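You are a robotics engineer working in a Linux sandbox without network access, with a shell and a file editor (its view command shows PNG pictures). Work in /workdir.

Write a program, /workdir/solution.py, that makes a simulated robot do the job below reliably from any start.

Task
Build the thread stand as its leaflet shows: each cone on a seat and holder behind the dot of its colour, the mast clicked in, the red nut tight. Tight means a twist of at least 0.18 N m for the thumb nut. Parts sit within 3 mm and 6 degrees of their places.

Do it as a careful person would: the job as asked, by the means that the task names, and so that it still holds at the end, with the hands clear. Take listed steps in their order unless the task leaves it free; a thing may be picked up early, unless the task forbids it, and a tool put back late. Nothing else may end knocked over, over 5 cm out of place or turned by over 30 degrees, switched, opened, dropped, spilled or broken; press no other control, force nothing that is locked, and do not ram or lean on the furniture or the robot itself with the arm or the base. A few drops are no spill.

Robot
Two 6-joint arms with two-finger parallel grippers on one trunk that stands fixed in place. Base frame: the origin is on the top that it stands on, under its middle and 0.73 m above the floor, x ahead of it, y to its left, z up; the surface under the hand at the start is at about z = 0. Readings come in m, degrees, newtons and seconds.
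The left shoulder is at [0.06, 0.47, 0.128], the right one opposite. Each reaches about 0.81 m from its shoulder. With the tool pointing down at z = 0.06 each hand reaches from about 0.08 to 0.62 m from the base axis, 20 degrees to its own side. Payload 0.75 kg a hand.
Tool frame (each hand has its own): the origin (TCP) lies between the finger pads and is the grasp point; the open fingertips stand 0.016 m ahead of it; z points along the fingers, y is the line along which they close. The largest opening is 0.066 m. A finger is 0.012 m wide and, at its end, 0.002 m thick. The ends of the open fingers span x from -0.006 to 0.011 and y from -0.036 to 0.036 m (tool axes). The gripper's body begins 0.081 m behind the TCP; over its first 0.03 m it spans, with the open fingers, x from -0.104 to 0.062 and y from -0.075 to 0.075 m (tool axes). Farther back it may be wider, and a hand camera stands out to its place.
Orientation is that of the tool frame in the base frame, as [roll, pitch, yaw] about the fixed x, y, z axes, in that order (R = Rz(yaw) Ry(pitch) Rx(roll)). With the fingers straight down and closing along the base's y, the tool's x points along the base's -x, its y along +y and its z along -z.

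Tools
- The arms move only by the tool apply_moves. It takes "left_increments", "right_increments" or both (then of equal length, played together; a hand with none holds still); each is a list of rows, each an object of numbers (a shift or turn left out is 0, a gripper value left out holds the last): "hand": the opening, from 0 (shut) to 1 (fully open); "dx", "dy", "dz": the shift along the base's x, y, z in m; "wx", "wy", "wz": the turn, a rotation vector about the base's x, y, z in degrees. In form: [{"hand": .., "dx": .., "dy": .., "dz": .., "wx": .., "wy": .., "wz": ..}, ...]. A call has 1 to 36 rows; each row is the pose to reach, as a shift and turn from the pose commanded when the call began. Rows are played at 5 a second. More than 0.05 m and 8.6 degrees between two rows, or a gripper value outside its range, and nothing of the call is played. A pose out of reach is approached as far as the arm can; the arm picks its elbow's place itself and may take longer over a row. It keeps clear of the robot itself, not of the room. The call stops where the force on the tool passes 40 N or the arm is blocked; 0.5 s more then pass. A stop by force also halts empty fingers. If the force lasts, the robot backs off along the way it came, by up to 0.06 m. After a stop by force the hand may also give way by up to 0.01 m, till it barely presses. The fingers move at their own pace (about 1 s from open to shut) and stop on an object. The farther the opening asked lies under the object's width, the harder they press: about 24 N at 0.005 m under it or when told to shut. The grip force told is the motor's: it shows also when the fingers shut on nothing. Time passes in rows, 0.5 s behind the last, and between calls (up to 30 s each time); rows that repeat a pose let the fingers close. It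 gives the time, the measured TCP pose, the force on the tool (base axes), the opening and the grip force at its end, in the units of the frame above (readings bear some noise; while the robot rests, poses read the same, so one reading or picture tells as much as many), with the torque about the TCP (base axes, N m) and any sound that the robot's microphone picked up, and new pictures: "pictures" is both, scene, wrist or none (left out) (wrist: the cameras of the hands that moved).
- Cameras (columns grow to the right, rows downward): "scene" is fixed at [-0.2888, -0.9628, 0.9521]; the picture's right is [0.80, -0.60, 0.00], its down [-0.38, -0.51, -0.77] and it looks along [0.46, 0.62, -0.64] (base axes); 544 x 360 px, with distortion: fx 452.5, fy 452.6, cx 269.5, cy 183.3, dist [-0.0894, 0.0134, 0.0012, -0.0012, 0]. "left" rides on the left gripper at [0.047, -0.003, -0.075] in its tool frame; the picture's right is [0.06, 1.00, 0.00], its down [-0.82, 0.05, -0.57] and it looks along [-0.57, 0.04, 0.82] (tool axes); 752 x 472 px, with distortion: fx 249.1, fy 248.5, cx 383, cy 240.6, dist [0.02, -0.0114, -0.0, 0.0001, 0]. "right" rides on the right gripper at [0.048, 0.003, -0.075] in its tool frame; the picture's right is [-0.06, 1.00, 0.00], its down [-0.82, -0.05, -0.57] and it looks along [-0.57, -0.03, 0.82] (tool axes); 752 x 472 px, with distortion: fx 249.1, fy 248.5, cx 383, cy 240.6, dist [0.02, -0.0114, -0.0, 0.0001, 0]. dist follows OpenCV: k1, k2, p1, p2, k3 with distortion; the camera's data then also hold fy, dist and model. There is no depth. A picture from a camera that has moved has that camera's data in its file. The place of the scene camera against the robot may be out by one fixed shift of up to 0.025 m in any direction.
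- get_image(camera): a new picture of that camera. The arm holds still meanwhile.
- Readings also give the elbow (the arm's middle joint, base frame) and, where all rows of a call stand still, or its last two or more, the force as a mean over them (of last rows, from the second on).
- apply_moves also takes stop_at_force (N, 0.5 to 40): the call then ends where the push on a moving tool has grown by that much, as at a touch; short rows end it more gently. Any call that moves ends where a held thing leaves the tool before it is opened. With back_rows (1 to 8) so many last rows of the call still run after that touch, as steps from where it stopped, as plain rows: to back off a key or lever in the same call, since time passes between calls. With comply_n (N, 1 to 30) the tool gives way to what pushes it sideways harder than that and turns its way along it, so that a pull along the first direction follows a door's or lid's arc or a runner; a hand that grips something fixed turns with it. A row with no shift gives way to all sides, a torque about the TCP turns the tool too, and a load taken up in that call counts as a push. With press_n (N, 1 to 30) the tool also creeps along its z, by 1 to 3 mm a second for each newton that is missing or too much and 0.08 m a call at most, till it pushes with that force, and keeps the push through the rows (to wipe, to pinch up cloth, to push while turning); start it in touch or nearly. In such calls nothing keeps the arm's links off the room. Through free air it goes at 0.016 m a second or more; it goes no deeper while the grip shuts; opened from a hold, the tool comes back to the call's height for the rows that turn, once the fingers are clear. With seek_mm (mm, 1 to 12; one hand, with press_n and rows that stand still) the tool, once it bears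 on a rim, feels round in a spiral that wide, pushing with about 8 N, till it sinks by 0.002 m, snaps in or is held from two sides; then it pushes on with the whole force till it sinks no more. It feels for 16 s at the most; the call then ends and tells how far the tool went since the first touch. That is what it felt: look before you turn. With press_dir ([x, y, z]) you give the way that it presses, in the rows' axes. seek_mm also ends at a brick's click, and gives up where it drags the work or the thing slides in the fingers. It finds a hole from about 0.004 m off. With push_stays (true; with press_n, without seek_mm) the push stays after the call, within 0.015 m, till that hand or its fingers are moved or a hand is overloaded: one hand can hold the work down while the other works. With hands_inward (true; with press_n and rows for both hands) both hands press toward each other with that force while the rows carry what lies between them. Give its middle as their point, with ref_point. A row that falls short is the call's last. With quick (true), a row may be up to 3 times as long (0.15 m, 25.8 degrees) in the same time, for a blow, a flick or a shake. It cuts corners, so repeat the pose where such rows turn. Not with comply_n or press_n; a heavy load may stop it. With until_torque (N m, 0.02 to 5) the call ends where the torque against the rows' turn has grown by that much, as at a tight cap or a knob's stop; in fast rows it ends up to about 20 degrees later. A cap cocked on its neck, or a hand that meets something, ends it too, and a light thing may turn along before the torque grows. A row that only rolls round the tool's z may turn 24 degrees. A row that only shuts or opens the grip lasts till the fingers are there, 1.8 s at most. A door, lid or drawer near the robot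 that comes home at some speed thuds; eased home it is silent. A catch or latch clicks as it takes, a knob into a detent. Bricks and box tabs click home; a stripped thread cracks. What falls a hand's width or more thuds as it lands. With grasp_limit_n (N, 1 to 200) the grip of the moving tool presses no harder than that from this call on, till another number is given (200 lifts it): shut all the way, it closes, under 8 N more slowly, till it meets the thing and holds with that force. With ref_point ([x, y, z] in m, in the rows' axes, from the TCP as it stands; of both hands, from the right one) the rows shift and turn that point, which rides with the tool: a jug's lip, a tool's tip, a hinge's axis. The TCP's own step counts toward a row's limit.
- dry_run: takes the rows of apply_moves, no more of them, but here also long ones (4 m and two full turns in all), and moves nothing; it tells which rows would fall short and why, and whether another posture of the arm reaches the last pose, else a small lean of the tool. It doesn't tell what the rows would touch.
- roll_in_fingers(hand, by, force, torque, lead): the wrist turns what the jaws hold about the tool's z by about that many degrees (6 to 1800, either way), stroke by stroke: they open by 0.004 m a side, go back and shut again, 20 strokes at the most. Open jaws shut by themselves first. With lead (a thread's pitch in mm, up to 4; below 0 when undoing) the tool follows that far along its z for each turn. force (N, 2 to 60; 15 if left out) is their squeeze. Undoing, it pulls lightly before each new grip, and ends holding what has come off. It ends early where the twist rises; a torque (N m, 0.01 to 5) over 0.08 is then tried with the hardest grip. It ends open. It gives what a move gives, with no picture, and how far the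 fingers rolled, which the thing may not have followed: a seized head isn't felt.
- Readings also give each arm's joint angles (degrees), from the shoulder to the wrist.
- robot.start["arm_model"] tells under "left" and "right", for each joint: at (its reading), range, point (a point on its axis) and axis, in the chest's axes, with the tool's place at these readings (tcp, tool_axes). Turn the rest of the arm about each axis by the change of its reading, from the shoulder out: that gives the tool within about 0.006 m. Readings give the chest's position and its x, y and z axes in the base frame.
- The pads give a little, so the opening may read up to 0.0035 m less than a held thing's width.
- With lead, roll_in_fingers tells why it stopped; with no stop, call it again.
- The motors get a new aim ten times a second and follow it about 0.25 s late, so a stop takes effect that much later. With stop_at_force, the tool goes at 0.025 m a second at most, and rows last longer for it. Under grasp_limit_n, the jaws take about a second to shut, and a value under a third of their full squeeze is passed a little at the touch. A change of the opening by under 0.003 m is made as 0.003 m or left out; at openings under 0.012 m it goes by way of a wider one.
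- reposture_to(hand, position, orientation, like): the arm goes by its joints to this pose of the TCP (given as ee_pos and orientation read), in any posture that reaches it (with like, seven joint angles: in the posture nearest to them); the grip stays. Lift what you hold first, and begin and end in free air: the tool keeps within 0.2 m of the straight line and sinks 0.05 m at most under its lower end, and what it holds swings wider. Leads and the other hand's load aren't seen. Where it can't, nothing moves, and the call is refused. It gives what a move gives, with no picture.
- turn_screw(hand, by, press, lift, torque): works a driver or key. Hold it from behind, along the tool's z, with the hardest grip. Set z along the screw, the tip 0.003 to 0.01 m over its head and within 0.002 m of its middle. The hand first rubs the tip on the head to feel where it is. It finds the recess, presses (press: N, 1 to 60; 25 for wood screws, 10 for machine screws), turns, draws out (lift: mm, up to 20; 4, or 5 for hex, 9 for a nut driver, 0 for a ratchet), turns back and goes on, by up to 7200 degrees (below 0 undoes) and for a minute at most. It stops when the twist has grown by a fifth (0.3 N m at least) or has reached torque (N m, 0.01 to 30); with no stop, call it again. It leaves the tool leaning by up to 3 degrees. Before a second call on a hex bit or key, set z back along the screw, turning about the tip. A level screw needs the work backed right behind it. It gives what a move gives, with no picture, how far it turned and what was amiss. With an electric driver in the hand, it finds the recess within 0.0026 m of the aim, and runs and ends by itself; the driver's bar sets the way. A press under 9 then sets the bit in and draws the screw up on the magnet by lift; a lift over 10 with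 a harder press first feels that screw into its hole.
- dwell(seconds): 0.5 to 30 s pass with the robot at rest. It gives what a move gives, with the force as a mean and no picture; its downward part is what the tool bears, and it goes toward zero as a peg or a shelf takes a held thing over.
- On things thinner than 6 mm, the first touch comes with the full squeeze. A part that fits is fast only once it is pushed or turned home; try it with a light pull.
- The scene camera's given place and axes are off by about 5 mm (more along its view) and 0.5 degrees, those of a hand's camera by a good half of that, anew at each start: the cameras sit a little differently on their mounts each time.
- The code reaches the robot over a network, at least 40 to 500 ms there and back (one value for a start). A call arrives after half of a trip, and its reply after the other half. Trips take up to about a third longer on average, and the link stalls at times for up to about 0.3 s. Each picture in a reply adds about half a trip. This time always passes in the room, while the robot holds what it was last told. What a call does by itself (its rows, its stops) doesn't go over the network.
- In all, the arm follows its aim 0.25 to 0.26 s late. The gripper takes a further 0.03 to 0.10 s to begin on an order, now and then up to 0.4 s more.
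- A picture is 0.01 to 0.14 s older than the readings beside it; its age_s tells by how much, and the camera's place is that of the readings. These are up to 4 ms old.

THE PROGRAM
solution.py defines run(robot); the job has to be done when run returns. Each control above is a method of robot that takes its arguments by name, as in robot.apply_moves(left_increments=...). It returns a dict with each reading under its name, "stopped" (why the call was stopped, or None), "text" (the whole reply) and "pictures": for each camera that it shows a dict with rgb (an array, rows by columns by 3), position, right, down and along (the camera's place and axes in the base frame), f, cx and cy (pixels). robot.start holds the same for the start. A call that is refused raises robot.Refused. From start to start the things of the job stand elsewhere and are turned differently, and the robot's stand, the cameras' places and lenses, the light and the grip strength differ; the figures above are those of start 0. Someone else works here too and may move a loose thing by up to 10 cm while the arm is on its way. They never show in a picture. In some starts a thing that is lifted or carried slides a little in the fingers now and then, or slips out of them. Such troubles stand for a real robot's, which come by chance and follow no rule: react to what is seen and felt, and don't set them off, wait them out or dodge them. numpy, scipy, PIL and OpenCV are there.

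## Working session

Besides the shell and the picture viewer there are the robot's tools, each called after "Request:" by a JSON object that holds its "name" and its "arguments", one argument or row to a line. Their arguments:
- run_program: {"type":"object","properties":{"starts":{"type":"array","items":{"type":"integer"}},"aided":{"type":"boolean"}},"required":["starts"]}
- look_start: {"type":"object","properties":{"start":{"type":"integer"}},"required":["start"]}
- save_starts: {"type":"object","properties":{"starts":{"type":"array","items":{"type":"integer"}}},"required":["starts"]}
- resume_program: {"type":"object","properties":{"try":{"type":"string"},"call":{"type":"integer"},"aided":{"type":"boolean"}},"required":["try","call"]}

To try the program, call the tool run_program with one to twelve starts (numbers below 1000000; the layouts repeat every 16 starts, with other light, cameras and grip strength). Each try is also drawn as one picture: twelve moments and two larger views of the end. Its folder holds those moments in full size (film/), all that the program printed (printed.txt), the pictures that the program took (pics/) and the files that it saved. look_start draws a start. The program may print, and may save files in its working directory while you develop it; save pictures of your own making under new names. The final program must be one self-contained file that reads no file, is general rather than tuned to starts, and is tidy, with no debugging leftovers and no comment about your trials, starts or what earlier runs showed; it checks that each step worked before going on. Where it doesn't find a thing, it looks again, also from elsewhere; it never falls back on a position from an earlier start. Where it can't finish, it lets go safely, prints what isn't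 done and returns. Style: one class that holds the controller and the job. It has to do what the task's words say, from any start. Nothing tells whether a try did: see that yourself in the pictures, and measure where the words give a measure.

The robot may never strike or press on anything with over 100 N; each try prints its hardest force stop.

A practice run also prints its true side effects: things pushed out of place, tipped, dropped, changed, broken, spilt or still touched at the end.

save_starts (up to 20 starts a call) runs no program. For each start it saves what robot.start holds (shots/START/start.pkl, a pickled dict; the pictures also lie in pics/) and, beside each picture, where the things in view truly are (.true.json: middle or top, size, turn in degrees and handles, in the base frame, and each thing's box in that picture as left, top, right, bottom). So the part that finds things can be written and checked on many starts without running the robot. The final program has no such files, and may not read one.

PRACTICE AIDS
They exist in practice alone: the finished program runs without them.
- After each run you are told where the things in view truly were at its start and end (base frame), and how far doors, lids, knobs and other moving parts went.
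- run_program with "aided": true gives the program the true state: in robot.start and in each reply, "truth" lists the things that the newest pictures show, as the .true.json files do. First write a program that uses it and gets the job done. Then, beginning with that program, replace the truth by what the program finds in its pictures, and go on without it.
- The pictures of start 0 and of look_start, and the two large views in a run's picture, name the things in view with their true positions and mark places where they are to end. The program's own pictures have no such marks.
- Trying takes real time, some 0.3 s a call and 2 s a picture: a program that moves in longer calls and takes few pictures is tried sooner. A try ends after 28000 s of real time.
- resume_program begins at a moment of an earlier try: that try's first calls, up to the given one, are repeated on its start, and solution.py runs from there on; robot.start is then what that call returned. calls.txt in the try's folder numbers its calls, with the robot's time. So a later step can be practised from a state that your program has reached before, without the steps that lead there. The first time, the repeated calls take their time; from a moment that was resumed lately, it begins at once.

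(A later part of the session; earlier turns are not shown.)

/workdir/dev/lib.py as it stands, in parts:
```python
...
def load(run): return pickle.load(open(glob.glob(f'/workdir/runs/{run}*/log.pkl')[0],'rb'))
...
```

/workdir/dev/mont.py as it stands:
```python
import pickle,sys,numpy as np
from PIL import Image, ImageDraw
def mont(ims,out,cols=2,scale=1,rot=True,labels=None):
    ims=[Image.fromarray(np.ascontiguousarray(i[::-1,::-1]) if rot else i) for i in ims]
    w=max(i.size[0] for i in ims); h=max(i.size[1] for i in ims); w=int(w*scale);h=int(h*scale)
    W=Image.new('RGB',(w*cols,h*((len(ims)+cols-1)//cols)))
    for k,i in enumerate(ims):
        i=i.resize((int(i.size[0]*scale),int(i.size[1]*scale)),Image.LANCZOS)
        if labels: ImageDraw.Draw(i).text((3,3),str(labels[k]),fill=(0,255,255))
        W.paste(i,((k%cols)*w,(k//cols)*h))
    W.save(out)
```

```bash
cd /workdir; cat src/30_vision.py src/40_arm.py
```

```text
# ---------------------------------------------------------------- pictures

def project(view, points):
    """Pixels and depths of points in the base frame."""
    local = apply(view.from_base, points)
    depth = np.maximum(local[..., 2], 1e-3)
    return local[..., :2] / depth[..., None] * view.focal + view.centre, depth


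def back_project(view, pixels, height):
    """Where the pixels' rays meet a level plane."""
    rays = np.c_[(pixels - view.centre) / view.focal, np.ones(len(pixels))] @ view.camera[:3, :3].T
    eye = view.camera[:3, 3]
    return eye + rays * ((height - eye[2]) / np.minimum(rays[:, 2:], -1e-3))


def lookup(image, pixels, *layer):
    """Values at the pixels; those outside the picture get the value of its rim."""
    rows, columns = image.shape[-2:]
    at = (pixels + 0.5).astype(int)
    return image[layer + (at[..., 1].clip(0, rows - 1), at[..., 0].clip(0, columns - 1))]


def colour_mask(view, colour):
    if "tones" not in view.cache:
        smooth = view.image + 1
        green, blue = smooth[..., 1] / smooth[..., 0], smooth[..., 2] / smooth[..., 0]
        wood = (0.62 < green) & (green < 0.86) & (0.3 < blue) & (blue < 0.6) & (smooth[..., 0] > 80) & view.clear
        level = np.median(smooth[wood][::7], 0) if wood.sum() > 4000 else view.arm.wood
        view.arm.wood = level
        r, g, b = np.moveaxis(smooth * (WOOD / level).astype(np.float32), -1, 0)
        view.cache["tones"] = np.log(r / g), np.log(b / g), g
    if colour not in view.cache:
        view.cache[colour] = np.all([(low < tone) & (tone < high) for tone, (low, high)
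                                     in zip(view.cache["tones"], COLOURS[colour])], axis=0)
    return view.cache[colour]


def edge_layers(view):
    """For eight directions, how well an edge that runs so shows near each pixel."""
    if "edges" not in view.cache:
        gx, gy = view.gradients
        xx, xy, yy = (gx * gx).sum(2), (gx * gy).sum(2), (gy * gy).sum(2)
        layers = []
        for a in np.arange(8) * np.pi / 8:
            across = xx * float(np.sin(a) ** 2) - xy * float(np.sin(2 * a)) + yy * float(np.cos(a) ** 2)
            layer = np.square(np.square(across / (xx + yy + 1e-3))) * across / (across + 40)
            layers.append(cv2.blur(cv2.dilate(layer, np.ones((3, 3), np.uint8)), (3, 3)))
        view.cache["edges"] = np.array(layers)
    return view.cache["edges"]


def visible_outline(view, shape, pose, others):
    """Points of the outline that the view shows, their pixels and normals, and their share of the outline."""
    eye = view.camera[:3, 3]
    samples = outline(shape, apply(inverse(pose), eye))
    points = apply(pose, samples[:, :3])
    pixels, depth = project(view, points)
    run = project(view, points + 1e-4 * samples[:, 3:] @ pose[:3, :3].T)[0] - pixels
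    normals = np.c_[-run[:, 1], run[:, 0]] / (np.linalg.norm(run, axis=1, keepdims=True) + 1e-12)
    seen = lookup(view.clear, pixels) & (depth > 0.02)
    for other in others:
        if not seen.any():
            break
        into = inverse(other.pose)
        start, ends = apply(into, eye), apply(into, points[seen])
        rays, to_middle = ends - start, other.shape.middle - start
        t = (rays @ to_middle / (rays ** 2).sum(1)).clip(0, 1)
        if (np.linalg.norm(t[:, None] * rays - to_middle, axis=1) < other.shape.reach).any():
            seen[seen] = ~hidden(other.shape, start, ends)
    return points[seen], pixels[seen], normals[seen], seen.sum() / max(len(seen), 1)


def nearest_edges(view, pixels, normals, reach):
    """Offset along each normal to the likeliest edge, and that edge's strength."""
    steps = np.arange(-reach - 0.5, reach + 0.6, 0.5)
    at = (pixels[:, None] + steps[:, None] * normals[:, None]).astype(np.float32)
    gx, gy = (cv2.remap(g, at, None, cv2.INTER_CUBIC) for g in view.gradients)
    nx, ny = normals[:, 0, None, None], normals[:, 1, None, None]
    across, along = np.linalg.norm(gx * nx + gy * ny, axis=2), np.linalg.norm(gy * nx - gx * ny, axis=2)
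    before, here, after = across[:, :-2], across[:, 1:-1], across[:, 2:]
    strength = np.where((here >= before) & (here > after), here - along[:, 1:-1], 0).clip(0)
    best = np.arange(len(pixels)), (strength * np.exp(-2 * (steps[1:-1] / reach) ** 2)).argmax(1)
    bend = np.minimum(before[best] - 2 * here[best] + after[best], -1e-6)
    return steps[1:-1][best[1]] + (0.25 * (before[best] - after[best]) / bend).clip(-0.5, 0.5), strength[best]


def fit_outline(view, things, spread, frame=None, others=(), reaches=(6, 4, 3, 2)):
    """Moves the things, as one body, till their outlines lie on the picture's edges.

    spread is how far they may be off: shifts and turns in the axes of the frame.
    The result's pose is that of the first thing.
    """
    frame = shift(*things[0].pose[:3, 3]) if frame is None else frame
    into, prior, twist = inverse(frame), np.diag(1 / np.square(spread)), np.zeros(6)
    fit = Record(pose=things[0].pose, support=0.0, shown=0.0, count=0, information=0 * prior)
    for reach in reaches:
        body = [Record(shape=t.shape, pose=frame @ from_twist(twist) @ into @ t.pose) for t in things]
        seen = [visible_outline(view, t.shape, t.pose, [o for o in [*body, *others] if o is not t]) for t in body]
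        points, pixels, normals = (np.vstack([s[k] for s in seen]) for k in range(3))
        if len(points) < 10:
            fit.support = 0.0
            return fit
        offsets, strength = nearest_edges(view, pixels, normals, reach)
        nudged = project(view, points + 1e-5 * frame[:3, :3].T[:, None])[0]
        pull = ((nudged - pixels) * normals).sum(-1).T / 1e-5
        rates = np.c_[pull, np.cross(apply(into, points), pull)]
        step = np.zeros(6)
        for scale in reach * np.array([0.9, 0.6, 0.45, 0.4, 0.4]):
            weights = (strength / 15).clip(0, 1) / (1 + ((offsets - rates @ step) / scale) ** 2) ** 2 / 0.6 ** 2
            fit.information = rates.T * weights @ rates
            step = np.linalg.solve(fit.information + prior, rates.T @ (weights * offsets) - prior @ twist)
        twist += step
        fit.pose = frame @ from_twist(twist) @ into @ things[0].pose
        fit.count, fit.shown = len(points), seen[0][3]
        fit.support = np.mean((np.abs(offsets - rates @ step) < 0.9) & (strength > 3))
    return fit


def colour_share(view, colour, points):
    """Along the last axis: the share of the points in clear view that have the colour, and the share in view."""
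    pixels = project(view, points)[0]
    clear = lookup(view.clear, pixels)
    return (lookup(colour_mask(view, colour), pixels) & clear).sum(-1) / clear.sum(-1).clip(1), clear.mean(-1)


def edge_scores(view, places, samples):
    """How well the picture's edges match the outline samples, shifted to each of the places."""
    points = places[:, None] + samples[:, :3]
    pixels = project(view, points)[0]
    run = project(view, points + 1e-3 * samples[:, 3:])[0] - pixels
    layer = np.round(np.arctan2(run[..., 1], run[..., 0]) * 8 / np.pi).astype(int) % 8
    clear = lookup(view.clear, pixels)
    return (lookup(edge_layers(view), pixels, layer) * clear).sum(1) / (0.8 * clear.sum(1) + 0.2 * len(samples))


def likely_poses(view, shape, colour, rests, within, most):
    """The best places on the table for the shape in any of its resting poses, by colour and edges."""
    seeds = cv2.dilate(colour_mask(view, colour).astype(np.uint8), np.ones((5, 5), np.uint8)).astype(bool)
    stride = 2 if len(rests) < 4 else 3
    pixels = stride * np.argwhere((seeds & view.clear)[::stride, ::stride])[:, ::-1]
    found, places, eye = [], {}, view.camera[:3, 3]
    for rest in rests:
        height = round(apply(rest, shape.middle)[2], 4)
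        if height not in places:
            points = back_project(view, pixels, height) * [1, 1, 0]
            places[height] = points[within(points) & (np.linalg.norm(points - eye, axis=1) < 0.62)]
        points, probes = places[height], apply(rest, shape.probes)
        for some, need in ((probes[[0, len(probes) // 2, -1]], 0.6), (probes[::3], 0.7)):
            share, seen = colour_share(view, colour, points[:, None] + some)
            points = points[(share >= need) & (seen > 0.3)]
        if len(points):
            samples = outline(shape, apply(inverse(rest), eye - np.median(points, 0)))
            samples = np.c_[apply(rest, samples[:, :3]), samples[:, 3:] @ rest[:3, :3].T]
            for count, keep in ((12, 400), (70, 40)):
                scores = edge_scores(view, points, samples[np.linspace(0, len(samples) - 1, count).astype(int)])
                order = np.argsort(-scores)[:keep]
                points, scores = points[order], scores[order]
            found += [(score, point, rest) for score, point in zip(scores, points) if score > 0.25]
    poses, taken = [], np.zeros((0, 3))
    for _, point, rest in sorted(found, key=lambda f: -f[0])[:600]:
        near = np.linalg.norm(taken - point, axis=1) < 0.015
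        if len(poses) < most and near.sum() < 2 and not any(n and r is rest for n, (_, r) in zip(near, poses)):
            poses.append((point, rest))
            taken = np.vstack([taken, point])
    return [shift(*point) @ rest for point, rest in poses]


def find_dots(view):
    """The plate's pose as its four dots give it, and their colours from left to right; or None."""
    spots = []
    for colour in CONE_COLOURS:
        mask = (colour_mask(view, colour) & view.clear).astype(np.uint8)
        spots.append([])
        for contour in cv2.findContours(mask, cv2.RETR_EXTERNAL, cv2.CHAIN_APPROX_NONE)[0]:
            if 14 < len(contour) < 300:
                rim = back_project(view, contour[:, 0], PLATE_TOP)[:, :2]
                radii = np.linalg.norm(rim - rim.mean(0), axis=1) / DOT_RADIUS
                if 0.65 < radii.mean() < 1.25 and radii.std() < 0.2:
                    spots[-1].append((colour, rim.mean(0)))
    for row in itertools.product(*spots):
        colours, places = zip(*sorted(row, key=lambda spot: -spot[1][1]))
        middle = np.mean(places, 0)
        along = PIN_Y @ (places - middle) / (PIN_Y @ PIN_Y)
        if abs(np.linalg.norm(along) - 1) < 0.12 and np.abs(places - middle - np.outer(PIN_Y, along)).max() < 0.007:
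            pose = shift(*middle) @ turn(2, np.arctan2(-along[0], along[1])) @ shift(-DOT_X)
            return pose, colours
    return None
class ThreadStandBuilder:
    """The controller of both arms, and the job."""

    def __init__(self, robot):
        self.robot = robot
        self.random = np.random.default_rng(0)
        self.arms = {side: self.new_arm(side, robot.start) for side in SHOULDER}
        self.fixtures = [thing("arm base", shift(*at[:2])) for at in SHOULDER.values()]
        self.fixtures.append(thing("camera pole", shift()))
        self.parts, self.sightings = [], []
        self.plate = self.block = self.leaflet = self.dot_colours = None
        self.floor = 0.24  # the hands stay above the tallest part until all are found

    # ------------------------------------------------------------ the arms' state

    def new_arm(self, side, reply):
        picture = reply["pictures"][side]
        lens = np.array([[picture["f"], 0, picture["cx"]], [0, picture["fy"], picture["cy"]], [0, 0, 1]])
        size = picture["rgb"].shape[1::-1]
        arm = Record(side=side, held=None, errors=np.zeros(15), lead=np.zeros(6), wood=WOOD, finger_views=[],
                     focal=np.diag(lens)[:2], centre=lens[:2, 2], cameras=[],
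                     straighten=cv2.initUndistortRectifyMap(lens, np.array(picture["dist"], float), None, lens, size,
                                                            cv2.CV_32FC2)[0])
        self.take_readings(arm, reply)
        arm.command = forward(side, arm.q - SAG_PER_LOAD * gravity_load(arm.q))
        camera = shift(*picture["position"])
        camera[:3, :3] = Rotation.from_matrix(np.transpose([picture[k] for k in ("right", "down", "along")])).as_matrix()
        arm.mount = arm.told_mount = inverse(forward(side, arm.q)) @ camera
        return arm

    @staticmethod
    def take_readings(arm, reply):
        pose = shift(*reply[arm.side + "_ee_pos"])
        pose[:3, :3] = Rotation.from_euler("xyz", reply[arm.side + "_orientation"], degrees=True).as_matrix()
        arm.q, arm.opening = joints_for(arm.side, pose), reply[arm.side + "_width"]

    @staticmethod
    def joint_errors(errors, q):
        return errors[:6] + gravity_load(q) * np.r_[0, errors[[6, 7, 8, 8]], 0]

    def tool(self, arm, q=None, errors=None):
        """The true pose of the tool at the joint readings q."""
        q, errors = arm.q if q is None else q, arm.errors if errors is None else errors
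        return forward(arm.side, q + self.joint_errors(errors, q)) @ from_twist(errors[9:])

    def solve(self, arm, tool):
        """The joint readings at which the tool truly has this pose; NaN where it can't."""
        q = joints_for(arm.side, tool @ inverse(from_twist(arm.errors[9:])))
        q = q - self.joint_errors(arm.errors, q - arm.errors[:6])
        return np.where(((JOINT_LOW < q) & (q < JOINT_HIGH)).all(-1, keepdims=True), q, np.nan)

    # ------------------------------------------------------------ moving

    def play(self, arm, path, opening=None, touching=False, **options):
        """Plays joint angles as rows, each led by what sag and friction will take away."""
        aims, lead, previous = [], arm.lead, arm.q
        for q in path:
            lead = (lead + FRICTION_LEAD * (q - previous) / (0.06 * DEG)).clip(-FRICTION_LEAD, FRICTION_LEAD)
            aims.append(q - SAG_PER_LOAD * gravity_load(q) + lead)
            previous = q
        poses = [arm.command]
        for goal in forward(arm.side, np.array(aims)):
            start, step = poses[-1], difference(goal, poses[-1])
            pieces = int(max(np.linalg.norm(step[:3]) / 0.045, np.linalg.norm(step[3:]) / (8 * DEG))) + 1
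            poses += [moved(start, step * k / pieces) for k in range(1, pieces + 1)]
        before = arm.q
        for first in range(1, len(poses), 36):
            rows = [dict(zip(("dx", "dy", "dz", "wx", "wy", "wz"),
                             (difference(pose, arm.command) / [1, 1, 1, DEG, DEG, DEG]).tolist()))
                    for pose in poses[first:first + 36]]
            if opening is not None:
                rows[0]["hand"] = float(np.clip(opening / FULL_OPENING, 0, 1))
            reply = self.robot.apply_moves(**{arm.side + "_increments": rows}, **options)
            self.take_readings(arm, reply)
            arm.command, arm.lead = poses[first + len(rows) - 1], lead
            if reply["stopped"] or "press_n" in options:
                self.forget_command(arm)
                return reply
        if not touching:
            balanced = arm.q - SAG_PER_LOAD * gravity_load(arm.q)
            implied = joints_for(arm.side, arm.command) - balanced
            arm.lead = np.where(np.abs(arm.q - before) > 0.3 * DEG, lead, implied.clip(-FRICTION_LEAD, FRICTION_LEAD))
            arm.command = forward(arm.side, balanced + 0.8 * arm.lead + 0.2 * implied)
        return reply

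    @staticmethod
    def forget_command(arm):
        """After a call that ended by itself, the robot's aim is where the arm stands."""
        arm.lead = np.zeros(6)
        arm.command = forward(arm.side, arm.q - SAG_PER_LOAD * gravity_load(arm.q))

    def slide(self, arm, goal, pace=0.015, **options):
        """Moves the tool on a straight line, by pace a row."""
        start = self.tool(arm)
        step = difference(goal, start)
        count = int(max(np.linalg.norm(step[:3]), 0.2 * np.linalg.norm(step[3:])) / pace) + 1
        path = self.solve(arm, np.array([moved(start, step * k / count) for k in range(1, count + 1)]))
        path = path[np.isfinite(path[:, 0])]
        return self.play(arm, np.vstack([path, path[-1:]]) if len(path) else [arm.q], **options)

    def settle(self, arm, goal, across=0.7 * MM, along=1.5 * MM, tries=4):
        """Corrects the tool's pose in free air until the readings agree with the goal."""
        for attempt in range(tries + 1):
            error = difference(goal, self.tool(arm))
            if np.linalg.norm(error[:2]) < across and abs(error[2]) < along and np.linalg.norm(error[3:]) < 0.8 * DEG:
                return True
            if attempt < tries:
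                self.slide(arm, goal)
        return False

    def set_opening(self, arm, opening, **options):
        """Moves only the fingers."""
        row = {"hand": float(np.clip(opening / FULL_OPENING, 0, 1))}
        self.take_readings(arm, self.robot.apply_moves(**{arm.side + "_increments": [row, row]}, **options))

    # ------------------------------------------------------------ keeping clear

    def obstacles(self):
        held = [arm.held.part for arm in self.arms.values() if arm.held]
        return [t for t in [*self.fixtures, self.plate, self.block, self.leaflet, *self.parts]
                if t and not any(t is part for part in held)]

    def balls(self, arm, q):
        frames = link_frames(arm.side, q + arm.errors[:6])
        return np.stack([frames[..., link, :3, :] @ np.r_[at, 1] for link, at, _ in BALLS], -2)

    def gaps(self, arm, q, opening, obstacles, load=None):
        """For each row of q, the gaps to the table, to the other arm and to each solid near by."""
        carried = both_fingers(FINGER_POINTS, opening)
        if load:
            carried = np.vstack([carried, apply(load.pose, load.part.shape.skin)])
        balls, sizes = self.balls(arm, q), np.array([ball[2] for ball in BALLS])
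        points = np.concatenate([balls, apply(self.tool(arm, q), carried)], 1)
        radii = np.r_[sizes, np.zeros(len(carried))]
        other, = (a for a in self.arms.values() if a is not arm)
        theirs = np.vstack([self.balls(other, other.q), self.tool(other)[:3, 3]])
        apart = np.linalg.norm(balls[:, :, None] - theirs, axis=3) - sizes[:, None] - np.r_[sizes, 0.07]
        hand = np.r_[[ball[0] == 6 for ball in BALLS], np.ones(len(carried), bool)]
        columns = [(points[..., 2] - radii)[:, hand].min(1) - self.floor, apart.min((1, 2)) - 0.03]
        for obstacle in obstacles:
            for corners, planes in zip(obstacle.shape.corners, obstacle.shape.planes):
                corners = apply(obstacle.pose, corners)
                low, high = corners.min(0) - 0.025, corners.max(0) + 0.025
                rows, at = np.nonzero((points[..., 1] + radii > low[1]) & (points[..., 1] - radii < high[1])
                                      & (points[..., 0] + radii > low[0]) & (points[..., 0] - radii < high[0])
                                      & (points[..., 2] - radii < high[2]))
                if len(rows):
                    planes = planes @ inverse(obstacle.pose)
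                    columns.append(np.full(len(q), 0.025))
                    np.minimum.at(columns[-1], rows, (points[rows, at] @ planes[:, :3].T + planes[:, 3]).max(1) - radii[at])
        return np.transpose(columns)

    def joint_line(self, arm, a, b, pace):
        step = difference(*self.tool(arm, np.array([b, a])))
        count = int(max(np.linalg.norm(step[:3]), 0.2 * np.abs(b - a).max(), 0.2 * np.linalg.norm(step[3:])) / pace) + 1
        return np.linspace(a, b, count + 1)[1:]

    def route(self, arm, goal, opening):
        """The shortest way through a few via poses that keeps clear of everything; or None."""
        obstacles, ends = self.obstacles(), np.array([arm.q, goal])
        tools = self.tool(arm, ends)
        rises = shift(z=np.array([0.02, 0.045, 0.075, 0.11, 0.15, 0.2, 0.25]))
        between = self.tool(arm, ends[0] + self.random.uniform(0, 1, (60, 1)) * (ends[1] - ends[0]))
        between = shift(*self.random.uniform((-0.14, -0.12, 0), (0.06, 0.12, 0.22), (60, 3)).T) @ between
        nodes = np.vstack([ends, self.solve(arm, np.vstack([rises @ tools[0], rises @ tools[1], between]))])
        nodes = nodes[np.isfinite(nodes[:, 0])]
        at_ends = self.gaps(arm, ends, opening, obstacles, arm.held).min(1)

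        def clear(q):
            away = np.linalg.norm(self.tool(arm, q)[:, None, :3, 3] - tools[:, :3, 3], axis=2)
            need = (at_ends - 3 * MM + 0.25 * away).min(1).clip(max=0.016)
            return self.gaps(arm, q, opening, obstacles, arm.held).min(1) > need

        nodes = nodes[clear(nodes) | (np.arange(len(nodes)) < 2)]
        places = self.tool(arm, nodes)[:, :3, 3]
        lengths = (np.linalg.norm(places[:, None] - places, axis=2) + 0.01
                   + 0.08 * np.abs(nodes[:, None] - nodes).max(2))
        checked = set()
        while True:
            total, before = dijkstra(lengths, indices=1, return_predecessors=True)
            if not np.isfinite(total[0]):
                return None
            way = [0]
            while way[-1] != 1:
                way.append(before[way[-1]])
            for a, b in zip(way, way[1:]):
                if (a, b) not in checked and not clear(self.joint_line(arm, nodes[a], nodes[b], 0.012)).all():
                    lengths[a, b] = lengths[b, a] = np.inf
                    break
                checked.add((a, b))
            else:
                return nodes[way]

    def travel(self, arm, goal, opening=None):
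        """Goes to the joint angles round all obstacles; tells whether it got there."""
        way = self.route(arm, goal, max(arm.opening, opening or 0))
        if way is None:
            return False
        pace = 0.02 if arm.held else 0.028
        legs = [self.joint_line(arm, a, b, pace) for a, b in zip(way, way[1:])]
        return not self.play(arm, np.vstack([rows for leg in legs for rows in (leg, leg[-1:])]), opening)["stopped"]

    def parking(self, arm):
        return self.solve(arm, shift(*PARKED[arm.side]) @ pointing(0, 0))

    def park(self, arm):
        if np.abs(arm.q - self.parking(arm)).max() > 5 * DEG:
            self.travel(arm, self.parking(arm))

    def engage(self, arm):
        """Gets the other arm out of this one's way."""
        for other in self.arms.values():
            if other is not arm:
                self.park(other)
```

```bash
cd /workdir; cat src/50_see.py dev/tail.py dev/lib.py
```

```text
    # ------------------------------------------------------------ seeing

    def look(self, arm):
        """A new picture of the arm's camera, straightened, with the fingers masked out."""
        reply = self.robot.apply_moves(**{arm.side + "_increments": [{"dz": 0.0}]}, pictures="wrist")
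        self.take_readings(arm, reply)
        rgb = reply["pictures"][arm.side]["rgb"].astype(np.float32)
        image = cv2.GaussianBlur(cv2.remap(rgb, arm.straighten, None, cv2.INTER_CUBIC,
                                           borderMode=cv2.BORDER_REPLICATE), (0, 0), 0.6).clip(0)
        view = Record(arm=arm, q=arm.q, opening=arm.opening, image=image, focal=arm.focal, centre=arm.centre, cache={},
                      gradients=[cv2.Sobel(image, -1, *order, ksize=1, scale=0.5) for order in ((1, 0), (0, 1))])
        if len(arm.finger_views) < 5 and not arm.held:
            self.measure_mount(view)
        view.clear = self.clear_pixels(arm, arm.opening)
        return self.place_view(view)

    def place_view(self, view):
        view.tool = self.tool(view.arm, view.q)
        view.camera = view.tool @ view.arm.mount
        view.from_base = inverse(view.camera)
        return view

    @staticmethod
    def clear_pixels(arm, opening, fingers=True):
        rows, columns = arm.straighten.shape[:2]
        covered = ((arm.straighten < 1) | (arm.straighten > (columns - 2, rows - 2))).any(2).astype(np.uint8)
        covered[[0, -1]] = covered[:, [0, -1]] = 1
        lens = Record(from_base=inverse(arm.mount), focal=arm.focal, centre=arm.centre)
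        for hull in FINGER_HULLS if fingers else ():
            for corners in np.split(both_fingers(np.array(hull) * MM, opening), 2):
                cv2.fillConvexPoly(covered, cv2.convexHull(project(lens, corners)[0].clip(-9e3, 9e3).astype(np.int32)), 1)
        return cv2.dilate(covered, np.ones((7, 7), np.uint8)) == 0

    def measure_mount(self, view):
        """Finds how the camera truly sits on the hand from the fingers' edges in its picture."""
        arm = view.arm
        dusk = view.image.max(2).clip(55, 110)
        dusk = np.dstack([dusk] * 3)
        lens = Record(camera=arm.told_mount, from_base=inverse(arm.told_mount), focal=arm.focal, centre=arm.centre,
                      clear=self.clear_pixels(arm, 0, fingers=False),
                      gradients=[cv2.Sobel(dusk, -1, *order, ksize=1, scale=0.5) for order in ((1, 0), (0, 1))])
        fingers = Record(shape=finger_outline(view.opening), pose=shift())
        fit = fit_outline(lens, [fingers], spread_of(3, 3, 3, 0.15, 0.15, 0.15), arm.told_mount, (), (26, 14, 8, 4, 3, 2))
        if fit.support > 0.5:
            arm.finger_views.append(to_twist(inverse(fit.pose)))
            arm.mount = from_twist(np.median(arm.finger_views, 0)) @ arm.told_mount

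    def stand(self):
        """The plate and what sits on it."""
        return [self.plate] + [part for part in self.parts if part.placed]

    def sight_plate(self, view, guess=None):
        """The plate's pose as this view shows it; good sightings are kept for the calibration."""
        stand = [t for t in self.stand() if t.kind in ("plate", "seat", "holder")]
        others = [t for t in self.obstacles() if not any(t is s for s in stand)] + self.in_hand(view)
        if guess is not None:
            fit = fit_outline(view, [thing("plate", guess)], spread_of(15, 15, 15, 3, 3, 3), None, others,
                              (12, 9, 7, 5, 4, 3, 2, 2))
        else:
            fit = fit_outline(view, stand, spread_of(2, 2, 2, 0.4, 0.4, 0.4), view.tool, others, (5, 3, 2))
        if fit.support < 0.45 or fit.count < 60:
            return None
        exact = fit_outline(view, [Record(shape=t.shape, pose=fit.pose @ inverse(self.plate.pose) @ t.pose) for t in stand],
                            spread_of(3, 3, 3, 0.6, 0.6, 0.6), view.camera, others, (2,))
        doubt = (2 * inverse(exact.information + np.diag(spread_of(20, 20, 20, 4, 4, 4) ** -2))
                 + np.diag(spread_of(0.3, 0.3, 0.3, 0.07, 0.07, 0.07) ** 2))
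        self.sightings.append(Record(arm=view.arm, q=view.q, plate=view.from_base @ exact.pose,
                                     weights=np.linalg.cholesky(inverse(doubt)).T))
        return fit.pose

    def calibrate(self):
        """Solves for the plate's place and each arm's errors, so that all sightings agree."""
        arms = list(self.arms.values())
        usual = np.r_[np.array([1, 1, 1, 2, 2, 3, 0.1, 0.1, 1]) * DEG, spread_of(0.5, 0.5, 0.5, 0.2, 0.2, 0.2)]
        groups = [(k, arm, [s for s in self.sightings if s.arm is arm]) for k, arm in enumerate(arms)]
        groups = [(k, arm, *(np.array([getattr(s, name) for s in seen]) for name in ("q", "plate", "weights")))
                  for k, arm, seen in groups if seen]

        def misfit(x):
            plate, errors = shift(x[0], x[1]) @ turn(2, x[2]), x[3:].reshape(2, -1)
            terms = [(errors / usual).ravel()]
            for k, arm, q, seen, weights in groups:
                off = inverse(self.tool(arm, q, errors[k]) @ arm.mount) @ plate @ inverse(seen)
                twists = np.c_[off[:, :3, 3], Rotation.from_matrix(off[:, :3, :3]).as_rotvec()]
                terms.append((weights @ twists[..., None]).ravel())
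            return np.concatenate(terms)

        old = self.plate.pose
        start = np.r_[old[:2, 3], np.arctan2(old[1, 0], old[0, 0]), arms[0].errors, arms[1].errors]
        x = least_squares(misfit, start, loss="soft_l1", f_scale=2, x_scale=0.01, max_nfev=12, ftol=1e-3).x
        arms[0].errors, arms[1].errors = x[3:].reshape(2, -1)
        change = shift(x[0], x[1]) @ turn(2, x[2]) @ inverse(old)
        for t in self.stand():
            t.pose = change @ t.pose

    @staticmethod
    def in_hand(view):
        held = view.arm.held
        return [Record(shape=held.part.shape, pose=view.tool @ held.pose)] if held else []

    def next_view(self, arm, points, worth, lowest=0.27):
        """Goes to a pose, unlike the arm's earlier ones, that shows the most of the points; and looks."""
        x, y, z, swing, lean = self.random.uniform((0.08, -0.6, lowest, -110 * DEG, -15 * DEG),
                                                   (0.5, 0.6, 0.31, 110 * DEG, 35 * DEG), (1500, 5)).T
        shoulder = SHOULDER[arm.side]
        tools = shift(x, shoulder[1] + y, z) @ pointing(np.arctan2(y, x - shoulder[0]) + swing, lean)
        q = self.solve(arm, tools)
        usable = np.isfinite(q[:, 0]) & (np.abs(tools[:, 1, 3]) < 0.62) & ((tools[:, 1, 3] < 0.3) | (tools[:, 0, 3] < 0.3))
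        q, cameras = q[usable], tools[usable] @ arm.mount
        lens = Record(from_base=inverse(cameras), focal=arm.focal, centre=arm.centre)
        roomy = cv2.erode(self.clear_pixels(arm, FULL_OPENING).astype(np.uint8), np.ones((31, 31), np.uint8))
        rays = points - cameras[:, None, :3, 3]
        distance = np.linalg.norm(rays, axis=2)
        shown = lookup(roomy, project(lens, points)[0]) * (-rays[..., 2] / distance > 0.6)
        gains = (shown * worth * np.minimum(0.4 / distance, 1.4)).sum(1) / worth.sum()
        for earlier in arm.cameras:
            apart = np.linalg.norm((cameras - earlier)[:, :3] * [0.2, 0.2, 0.2, 1], axis=(1, 2))
            gains *= 1 - 0.7 * np.exp(-(apart / 0.14) ** 2)
        for k in np.argsort(-gains * (1 - 0.08 * np.abs(q - arm.q).max(1)))[:40]:
            if (self.gaps(arm, q[k:k + 1], FULL_OPENING, self.obstacles()).min() > 0.012
                    and self.travel(arm, q[k], None if arm.held else FULL_OPENING)):
                arm.cameras = arm.cameras[-5:] + [cameras[k]]
                worth[shown[k] > 0] *= 0.15
                break
        return self.look(arm)

    def plate_points(self):
        return apply(self.plate.pose, np.array([(x, y, PLATE_TOP) for y in PIN_Y for x in (DOT_X, 0.02)]))

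    def gauge_arm(self, arm, views):
        """Calibrates the arm from several views of the plate."""
        for _ in range(10):
            if sum(s.arm is arm for s in self.sightings) >= 5:
                return True
            views.append(self.next_view(arm, self.plate_points(), np.ones(8)))
            dots = find_dots(views[-1])
            if dots or sum(s.arm is arm for s in self.sightings) >= 2:
                if self.sight_plate(views[-1], dots[0] if dots else None) is not None:
                    self.calibrate()
        return sum(s.arm is arm for s in self.sightings) >= 3

    def detect(self, view, kind, colour, within, rests=None, most=2):
        """Things of the kind that the view shows where within() allows, each with how well it fits."""
        shape, found = SHAPES[kind], []
        if rests is None:
            yaws = np.arange(0, 2 * np.pi / shape.turns, 6 * MM / shape.corners[0][:, :2].max()) if shape.turns else [0]
            rests = [turn(2, yaw) for yaw in yaws]
        for pose in likely_poses(view, shape, colour, rests, within, most):
            found.append(thing(kind, pose, colour))
            others = [t for t in self.obstacles() if t.kind != kind and np.linalg.norm((t.pose - pose)[:2, 3]) > 0.02]
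            fit = fit_outline(view, found[-1:], spread_of(9, 9, 1.2, 0.4, 0.4, 9), None, others, (4, 3, 2))
            share = colour_share(view, colour, apply(fit.pose, shape.probes))[0]
            found[-1].pose, found[-1].quality = fit.pose, fit.support * min(1, fit.shown / 0.8) * min(1, share / 0.7)
        return found

    def in_work_area(self, points):
        x, y = apply(inverse(self.plate.pose), points)[:, :2].T
        return (-0.4 < x) & (x < 0.3) & (np.abs(y) < 0.5) & ((np.abs(x + 0.009) > 0.045) | (np.abs(y) > 0.17))

    def survey(self):
        """Finds the plate, calibrates the arms on it and finds the parts."""
        right, left = self.arms["right"], self.arms["left"]
        row = np.array([(x, y, 0) for x in (0.3, 0.38) for y in np.arange(-0.5, 0.1, 0.04)])
        worth, views = np.ones(len(row)), []
        self.engage(right)
        while self.plate is None and len(views) < 12:
            views.append(self.next_view(right, row, worth))
            dots = find_dots(views[-1])
            if dots:
                self.plate, self.dot_colours = thing("plate", dots[0]), dots[1]
                self.sight_plate(views[-1], dots[0])
        if self.plate is None:
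            raise RuntimeError("the base plate was not found")
        cells = np.array([(x, y, 0) for x in np.arange(-0.33, 0.21, 0.04) for y in np.arange(-0.38, 0.39, 0.04)
                          if x < 0.1 or abs(y) > 0.2])
        cells = apply(self.plate.pose, cells)
        cells = cells[np.linalg.norm(cells - SHOULDER["right"] * [1, 1, 0], axis=1) > 0.12]
        worth = np.ones(len(cells))
        self.gauge_arm(right, views)
        for _ in range(4):
            views.append(self.next_view(right, cells, worth))
        self.engage(left)
        self.gauge_arm(left, views)
        self.views = views

    def build(self):
        self.survey()


def run(robot):
    ThreadStandBuilder(robot).build()


# ======== dev only
import pickle, time, traceback, os
class _Log:
    def __init__(s, robot):
        s.r = robot; s.start = robot.start; s.Refused = robot.Refused; s.calls = [("start", {}, s.slim(robot.start))]
    def slim(s, r):
        r = dict(r); r['pictures'] = {k: dict(p, rgb=cv2.imencode('.png', p['rgb'], [cv2.IMWRITE_PNG_COMPRESSION, 1])[1]) for k, p in (r.get('pictures') or {}).items() if k != 'scene'}; return r
    def __getattr__(s, name):
        def f(**kw):
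            r = getattr(s.r, name)(**kw); s.calls.append((name, kw, s.slim(r)))
            if r.get('stopped'): dbg('STOP', name, r['stopped'])
            return r
        return f
_L = None
def dbg(*a):
    with np.printoptions(precision=2, suppress=True, linewidth=200), open('dbg.txt', 'a') as f:
        print('[%d %.0fs]' % (len(_L.calls) - 1, _L.calls[-1][2].get('time_s', 0)), *a, file=f)
def run(robot):
    global _L
    _L = _Log(robot); t = time.time()
    try: ThreadStandBuilder(_L).build()
    except Exception: print('EXC'); dbg(traceback.format_exc()[-1200:])
    pickle.dump(_L.calls, open('log.pkl', 'wb')); print('real %.0f cpu %.0f' % (time.time() - t, time.process_time()))
def _wrap(name, after):
    f = getattr(ThreadStandBuilder, name, None)
    if f is None: return
    def g(self, *a, **k):
        t = time.process_time(); r = f(self, *a, **k); after(self, r, time.process_time() - t, *a, **k); return r
    setattr(ThreadStandBuilder, name, g)
_wrap('calibrate', lambda s, r, t: dbg('calib %.2fs' % t, s.plate.pose[:2, 3] * 1000, *[np.r_[a.errors[:9] / DEG, a.errors[9:12] / MM, a.errors[12:] / DEG] for a in s.arms.values() if s.sightings[-1].arm is a]))
_wrap('route', lambda s, r, t, *a: dbg('route %.2fs' % t, None if r is None else len(r)) if r is None or t > 1 else 0)
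"""offline helpers: load the build, logs"""
import sys,pickle,glob,time,os
sys.path[:0]=['/workdir','/workdir/dev']
import build as B
from build import *
from mont import mont
np.set_printoptions(precision=2,suppress=True,linewidth=190)
B.dbg=lambda *a:None
def fat(r): return dict(r,pictures={k:dict(p,rgb=cv2.imdecode(p['rgb'],1)) for k,p in r['pictures'].items()})
def load(run): return pickle.load(open(glob.glob(f'/workdir/runs/{run}*/log.pkl')[0],'rb'))
class One:
    "a robot that answers with a given reply"
    def __init__(s,start): s.start=start; s.reply=start
    def apply_moves(s,**k): return s.reply
def draw(view,things,others=(),k=1,col=(0,0,255)):
    im=cv2.resize(view.image.clip(0,255).astype(np.uint8),None,fx=k,fy=k,interpolation=cv2.INTER_CUBIC)
    for t in things:
        _,px,n,_=visible_outline(view,t.shape,t.pose,[o for o in [*things,*others] if o is not t])
        if len(px)==0: continue
        off,s=nearest_edges(view,px,n,2)
        for a,o,g in zip(px,off,s): cv2.circle(im,tuple(((a+.5)*k-.5).round().astype(int)),1 if k>1 else 0,col if abs(o)<.9 and g>3 else (255,0,255),-1)
    return im
class Replay:
    "answers with the logged replies, in order"
    Refused=type('Refused',(Exception,),{})
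    def __init__(s,calls): s.calls=calls; s.start=fat(calls[0][2]); s.i=0
    def __getattr__(s,name):
        def f(**kw):
            s.i+=1
            if s.i>=len(s.calls): raise StopIteration
            return fat(s.calls[s.i][2])
        return f
KIND={'cone seat':'seat','cone holder':'holder','overlock thread cone':'cone','square mast':'mast','thread guide bar':'bar','brass collar':'collar','thumb nut':'nut'}
def truth_of(calls):
    T={}
    for n,k,r in calls:
        for t in r.get('truth') or []:
            if t['name'] in KIND and not any(u['name']==t['name'] and np.linalg.norm(np.subtract(u['centre'],t['centre']))<.01 for u in T.values()): T[len(T)]=t
    return list(T.values())
def views_of(calls,upto=999):
    "all pictures of a log as views, calibrated on the plate"
    rb=One(fat(calls[0][2])); b=ThreadStandBuilder(rb); V=[]
    for i,(n,k,r) in enumerate(calls[1:upto],1):
        for h in r['pictures']:
            rb.reply=fat(r); V.append(b.look(b.arms[h])); V[-1].i=i
    for v in V:
        d=find_dots(b.place_view(v))
        if d:
            if b.plate is None: b.plate=thing('plate',d[0])
            if b.sight_plate(v,d[0]) is not None: b.calibrate()
    return b,[b.place_view(v) for v in V]
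def crop(view,things,others=(),k=4,size=(94,118),at=None):
    im=draw(view,things,others,k); c=project(view,apply(things[0].pose,things[0].shape.middle if at is None else np.array(at)))[0]
    r,cc=int(np.clip(c[1]-size[1]/2,0,472-size[1])),int(np.clip(c[0]-size[0]/2,0,752-size[0]))
    return im[r*k:(r+size[1])*k,cc*k:(cc+size[0])*k]
def tune(build,params,obs,steps=(1,.4),spread=(9,9,.6,.3,.3,9)):
    "coordinate descent on shape parameters; obs: (view,pose)"
    def score(p):
        sh=build(p); tot=0
        for k,(v,pose) in enumerate(obs):
            f=fit_outline(v,[Record(shape=sh,pose=pose)],spread_of(*spread),None,(),(3,2))
            _,px,n,_=visible_outline(v,sh,f.pose,())
            if len(px)<10: continue
            off,s=nearest_edges(v,px,n,2); tot+=np.mean((s/10).clip(0,1)*np.exp(-.5*(off/.6)**2))
        return tot/len(obs)
    best=score(params)
    for st in steps:
        for k in params:
            for sg in (1,-1):
                while True:
                    p=dict(params); p[k]=round(p[k]+sg*st,2); sc=score(p)
                    if sc<=best: break
                    best,params=sc,p
        print(round(best,3),params)
    return params
```

```bash
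cd /workdir; ls runs shots; cat runs/010_start16/dbg.txt; cat runs/010_start16/calls.txt | head -40
```

```text
runs:
002_start10
003_start10
004_start1
005_start10
006_start26
006_start42
007_start26
008_start16
008_start19
009_start19
010_start16
010_start17

shots:
0
1
10
11
12
13
14
15
2
3
4
5
6
7
8
9
[5 7s] calib 0.13s [ 348.14 -132.25] [ 0.4   0.07  0.11 -1.02  0.2   0.14 -0.07  0.09 -0.02  0.1   1.66 -0.01  0.7  -0.53  0.1 ]
[7 11s] calib 0.14s [ 370.25 -144.16] [-0.22  0.02  0.02 -4.59 -0.47  2.23 -0.02  0.01 -0.21  0.08  0.18 -0.07 -0.1   0.07  0.01]
[9 14s] calib 0.06s [ 368.41 -143.08] [-0.    0.06 -0.01 -4.58 -0.38  2.21 -0.02  0.    0.06  0.28  0.26 -0.09 -0.16  0.04  0.01]
[11 17s] calib 0.06s [ 368.82 -143.02] [-0.    0.31 -0.08 -4.62 -0.36  2.22 -0.05 -0.01  1.02  0.29  0.22  0.03 -0.16  0.13  0.01]
[24 48s] calib 0.21s [ 361.67 -137.26] [-0.08  0.02 -0.03  0.05 -0.05  1.46  0.    0.02 -0.01 -0.17  0.05 -0.15 -0.04  0.14  0.98]
[26 53s] calib 0.21s [ 357.95 -133.09] [ 0.4  -0.06  0.15 -1.1   0.9   1.7  -0.01 -0.   -0.23 -0.39  0.14 -0.06 -0.17  0.02  0.04]
[28 58s] calib 0.15s [ 357.2  -132.43] [ 0.41 -0.04  0.2  -1.18  1.1   1.85 -0.02  0.01 -0.63 -0.23  0.09 -0.26 -0.21 -0.18  0.01]
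[30 61s] calib 0.10s [ 357.11 -132.36] [ 0.41 -0.09  0.16 -1.16  1.13  1.89 -0.01  0.02 -0.19 -0.39  0.06 -0.27 -0.21 -0.23  0.01]
[32 66s] calib 0.11s [ 356.71 -132.01] [ 0.41  0.13 -0.06 -1.19  1.4   1.9  -0.02 -0.01  0.15 -0.46  0.41 -0.39 -0.11 -0.38  0.01]
1 2.4 s apply_moves
2 3.6 s apply_moves
3 4.4 s apply_moves
4 6.6 s apply_moves
5 7.3 s apply_moves
6 9.8 s apply_moves
7 10.6 s apply_moves
8 13.3 s apply_moves
9 14.1 s apply_moves
10 16.3 s apply_moves
11 17.1 s apply_moves
12 20.3 s apply_moves
13 21.1 s apply_moves
14 24.6 s apply_moves
15 25.4 s apply_moves
16 29.3 s apply_moves
17 30.0 s apply_moves
18 34.9 s apply_moves
19 35.7 s apply_moves
20 39.0 s apply_moves
21 43.6 s apply_moves
22 44.3 s apply_moves
23 47.5 s apply_moves
24 48.2 s apply_moves
25 52.0 s apply_moves
26 52.8 s apply_moves
27 57.0 s apply_moves
28 57.8 s apply_moves
29 60.5 s apply_moves
30 61.3 s apply_moves
31 65.3 s apply_moves
32 66.1 s apply_moves
```

View /workdir/start0/pics/000_scene.png

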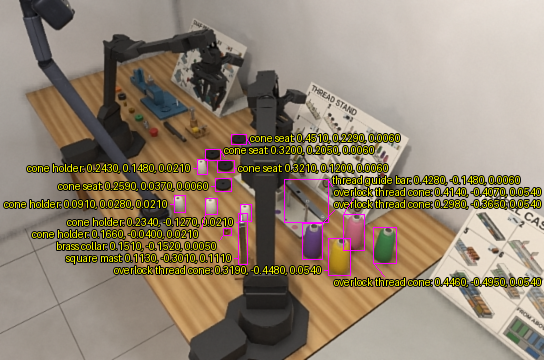

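```bash
cd /workdir; cat layout.py | head -50; ls pics | head -50; python3 -c "
import json
t=json.load(open('shots/0/pics/000_scene.true.json'))
print(json.dumps(t)[:1500])"
```

```text
import json,sys,glob,pickle
import numpy as np
L={}
for s in range(16):
    seen={}
    for c in ['scene','left','right']:
        d=json.load(open(f'shots/{s}/pics/000_{c}.true.json'))
        for t in d['things']:
            seen[(t['name'],tuple(t['centre']))]=t
    st=pickle.load(open(f'shots/{s}/start.pkl','rb'))
    print('start',s,st['left_ee_pos'],st['right_ee_pos'],st['chest position'],st['arm_model']['left']['point'][0], len(seen))
    by={}
    for k in sorted(seen):
        t=seen[k]; by.setdefault(t['name'],[]).append(t)
        L.setdefault(t['name'],[]).append(t['centre']+t['size'])
    print('   ',' | '.join(n.split()[-1]+':'+' '.join('%d,%d'%(t['centre'][0]*1000,t['centre'][1]*1000)+('@%d'%t['yaw'] if n.split()[-1] in('mast','bar') else '') for t in v) for n,v in by.items()))
for n,v in L.items():
    v=np.array(v); print(n,v.min(0),v.max(0))
{"time_s": 0.0, "things": [{"name": "cone seat", "centre": [0.259, 0.037, 0.006], "size": [0.056, 0.053, 0.011], "yaw": -109.0, "tilt": 0, "foot_top_z": [0.0, 0.011], "box": [215, 178, 231, 191]}, {"name": "cone holder", "centre": [0.243, 0.148, 0.021], "size": [0.035, 0.035, 0.041], "yaw": -91.0, "tilt": 0, "foot_top_z": [0.0, 0.041], "box": [197, 159, 207, 174]}, {"name": "overlock thread cone", "centre": [0.319, -0.448, 0.054], "size": [0.056, 0.053, 0.108], "yaw": -89.0, "tilt": 0, "foot_top_z": [0.0, 0.108], "box": [328, 238, 350, 275]}, {"name": "cone seat", "centre": [0.32, 0.205, 0.006], "size": [0.056, 0.053, 0.011], "yaw": -65.0, "tilt": 0, "foot_top_z": [0.0, 0.011], "box": [205, 149, 220, 160]}, {"name": "cone holder",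 "centre": [0.091, 0.028, 0.021], "size": [0.035, 0.035, 0.041], "yaw": -121.0, "tilt": 0, "foot_top_z": [0.0, 0.041], "box": [174, 195, 185, 212]}, {"name": "overlock thread cone", "centre": [0.446, -0.495, 0.054], "size": [0.056, 0.053, 0.108], "yaw": 131.0, "tilt": 0, "foot_top_z": [0.0, 0.108], "box": [373, 227, 396, 263]}, {"name": "cone seat", "centre": [0.321, 0.12, 0.006], "size": [0.056, 0.053, 0.011], "yaw": -88.0, "tilt": 0, "foot_top_z": [0.0, 0.011], "box": [217, 160, 234, 172]}, {"name": "cone holder", "centre": [0.234, -0.127, 0.021], "size": [0.035, 0.035, 0.041], "yaw": -77.0, "tilt": 0, "foot_top_z": [0.0, 0.041], "box": [240, 204, 251, 221]}, {"name": "overlock thread cone", "centre": [0.298, -0.365, 0.054], "size": [0.056, 0.053, 
```

```bash
cd /workdir; python3 layout.py | cut -c1-330 | grep -v "^start" | head -20; cat dev/plot.py
```

```text
    collar:151,-152 | holder:91,28 166,-40 234,-127 243,148 | seat:259,37 320,205 321,120 451,229 | cone:298,-365 319,-448 414,-407 446,-495 | mast:113,-301@-122 | bar:428,-148@84 | nut:255,-219
    collar:116,-19 | holder:144,136 145,71 226,-52 254,64 | seat:295,189 346,277 426,155 563,199 | cone:262,-284 270,-420 344,-311 399,-398 | mast:135,-192@-109 | bar:322,-60@-90 | nut:258,-208
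    collar:481,-69 | holder:140,7 201,24 217,-65 289,210 | seat:337,98 361,208 425,92 578,190 | cone:306,-371 316,-489 402,-483 438,-394 | mast:149,-215@-101 | bar:306,-103@-90 | nut:252,-149
    collar:287,-460 | holder:202,-179 232,-250 265,-68 292,-359 | seat:329,-142 345,-26 425,-146 442,-58 | cone:276,-716 282,-576 416,-666 546,-609 | mast:188,-591@-69 | bar:104,-218@-72 | nut:238,-409
    collar:161,-34 | holder:105,52 165,107 189,48 287,-39 | seat:322,152 330,250 412,155 580,214 | cone:250,-338 353,-450 420,-351 466,-463 | mast:160,-218@-96 | bar:164,-103@-3 | nut:296,-220
    holder:116,10 192,-55 219,37 230,-126 | seat:306,51 386,162 387,63 490,121 | cone:292,-531 295,-383 380,-457 525,-508 | pin:405,299 | mast:154,-343@-109 | bar:306,-149@-92 | nut:193,-254
    collar:109,-69 | holder:155,85 182,211 185,-36 238,62 | seat:310,196 365,281 387,152 584,235 | cone:299,-355 354,-448 422,-336 493,-457 | bar:298,-41@-87 | leaflet:610,-104 | nut:264,-265
    collar:482,-356 | holder:182,-128 202,41 226,-17 | seat:315,50 370,159 466,35 560,124 | cone:341,-393 396,-537 445,-420 541,-533 | pin:405,299 | mast:257,-408@-76 | bar:303,-144@-92 | nut:225,-185
    collar:483,-414 | holder:162,-142 228,-26 301,117 304,-162 | seat:337,0 376,99 469,18 482,148 | cone:329,-570 343,-482 438,-572 469,-486 | mast:220,-461@-59 | bar:99,-262@93 | nut:291,-313
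    collar:154,-165 | holder:174,-37 203,124 210,-126 212,36 | seat:321,101 396,234 415,91 516,207 | cone:366,-393 399,-495 472,-412 604,-392 | mast:241,-374@-97 | bar:308,-132@-90 | nut:227,-187
    collar:76,-139 | holder:168,82 175,-10 243,-81 265,140 | seat:314,223 355,149 440,159 469,260 | cone:362,-432 369,-348 447,-320 526,-439 | mast:268,-333@-73 | bar:299,-45@-88 | nut:295,-251
    collar:196,-426 | holder:157,164 188,34 243,-27 291,185 | seat:264,96 272,280 375,162 449,259 | cone:278,-440 296,-352 384,-346 494,-437 | mast:192,-313@-67 | bar:123,-48@-97 | nut:191,-123
    collar:481,-193 | holder:173,131 242,-20 288,-84 302,-4 | seat:335,91 363,204 411,97 464,226 | cone:343,-494 376,-361 471,-397 573,-433 | mast:245,-326@-114 | bar:148,-88@73 | nut:303,-187
    collar:443,26 | holder:108,95 114,27 186,-56 186,22 | seat:245,221 268,106 377,210 389,105 | cone:201,-329 292,-354 394,-348 428,-500 | mast:79,-248@-66 | bar:254,-123@-98 | nut:179,-130
    collar:417,-103 | holder:85,13 161,175 201,50 208,-89 | seat:254,147 306,231 332,114 505,147 | cone:294,-485 307,-394 385,-403 424,-493 | mast:175,-352@-62 | bar:267,-144@-90 | nut:118,-145
    collar:209,-439 | holder:172,90 214,-106 220,-20 312,-108 | seat:328,52 340,135 472,132 497,52 | cone:329,-429 351,-541 436,-448 582,-504 | mast:237,-340@-112 | bar:125,-131@100 | nut:295,-212
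brass collar [ 0.076 -0.46   0.005  0.022  0.021  0.01 ] [0.483 0.026 0.005 0.022 0.021 0.01 ]
cone holder [ 0.085 -0.359  0.021  0.035  0.035  0.041] [0.312 0.211 0.021 0.035 0.035 0.041]
cone seat [ 0.245 -0.146  0.006  0.056  0.053  0.011] [0.584 0.281 0.006 0.056 0.053 0.011]
overlock thread cone [ 0.201 -0.716  0.054  0.056  0.053  0.108] [ 0.604 -0.284  0.054  0.056  0.053  0.108]
import numpy as np, cv2
COL=[(200,0,0),(0,130,0),(0,0,220),(200,120,0),(160,0,160),(0,150,150)]
def panels(ps,out,cols=3,w=480,h=300):
    """ps: list of (title,[(x,y,line?)...])"""
    W=np.full((h*((len(ps)+cols-1)//cols),w*cols,3),255,np.uint8)
    for k,(t,ss) in enumerate(ps):
        I=np.full((h,w,3),255,np.uint8)
        X=np.concatenate([np.asarray(s[0],float) for s in ss]);Y=np.concatenate([np.asarray(s[1],float) for s in ss])
        x0,x1,y0,y1=np.nanmin(X),np.nanmax(X)+1e-9,np.nanmin(Y),np.nanmax(Y)+1e-9
        f=lambda x,y:(int(50+(x-x0)/(x1-x0)*(w-65)),int(h-25-(y-y0)/(y1-y0)*(h-50)))
        for v in np.linspace(0,1,5):
            y=y0+v*(y1-y0);x=x0+v*(x1-x0)
            cv2.line(I,f(x0,y),f(x1,y),(225,225,225));cv2.line(I,f(x,y0),f(x,y1),(225,225,225))
            cv2.putText(I,'%.3g'%y,(2,f(x0,y)[1]+4),0,0.38,(0,0,0));cv2.putText(I,'%.3g'%x,(f(x,y0)[0]-14,h-8),0,0.38,(0,0,0))
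        for c,s in zip(COL*5,ss):
            P=[f(x,y) for x,y in zip(s[0],s[1]) if np.isfinite(x+y)]
            for p in P: cv2.circle(I,p,2,c,-1)
            if len(s)>2 and s[2]: cv2.polylines(I,[np.array(P)],False,c)
        cv2.putText(I,t,(55,15),0,0.5,(0,0,0))
        W[(k//cols)*h:(k//cols+1)*h,(k%cols)*w:(k%cols+1)*w]=I
    cv2.imwrite(out,W[...,::-1])
```

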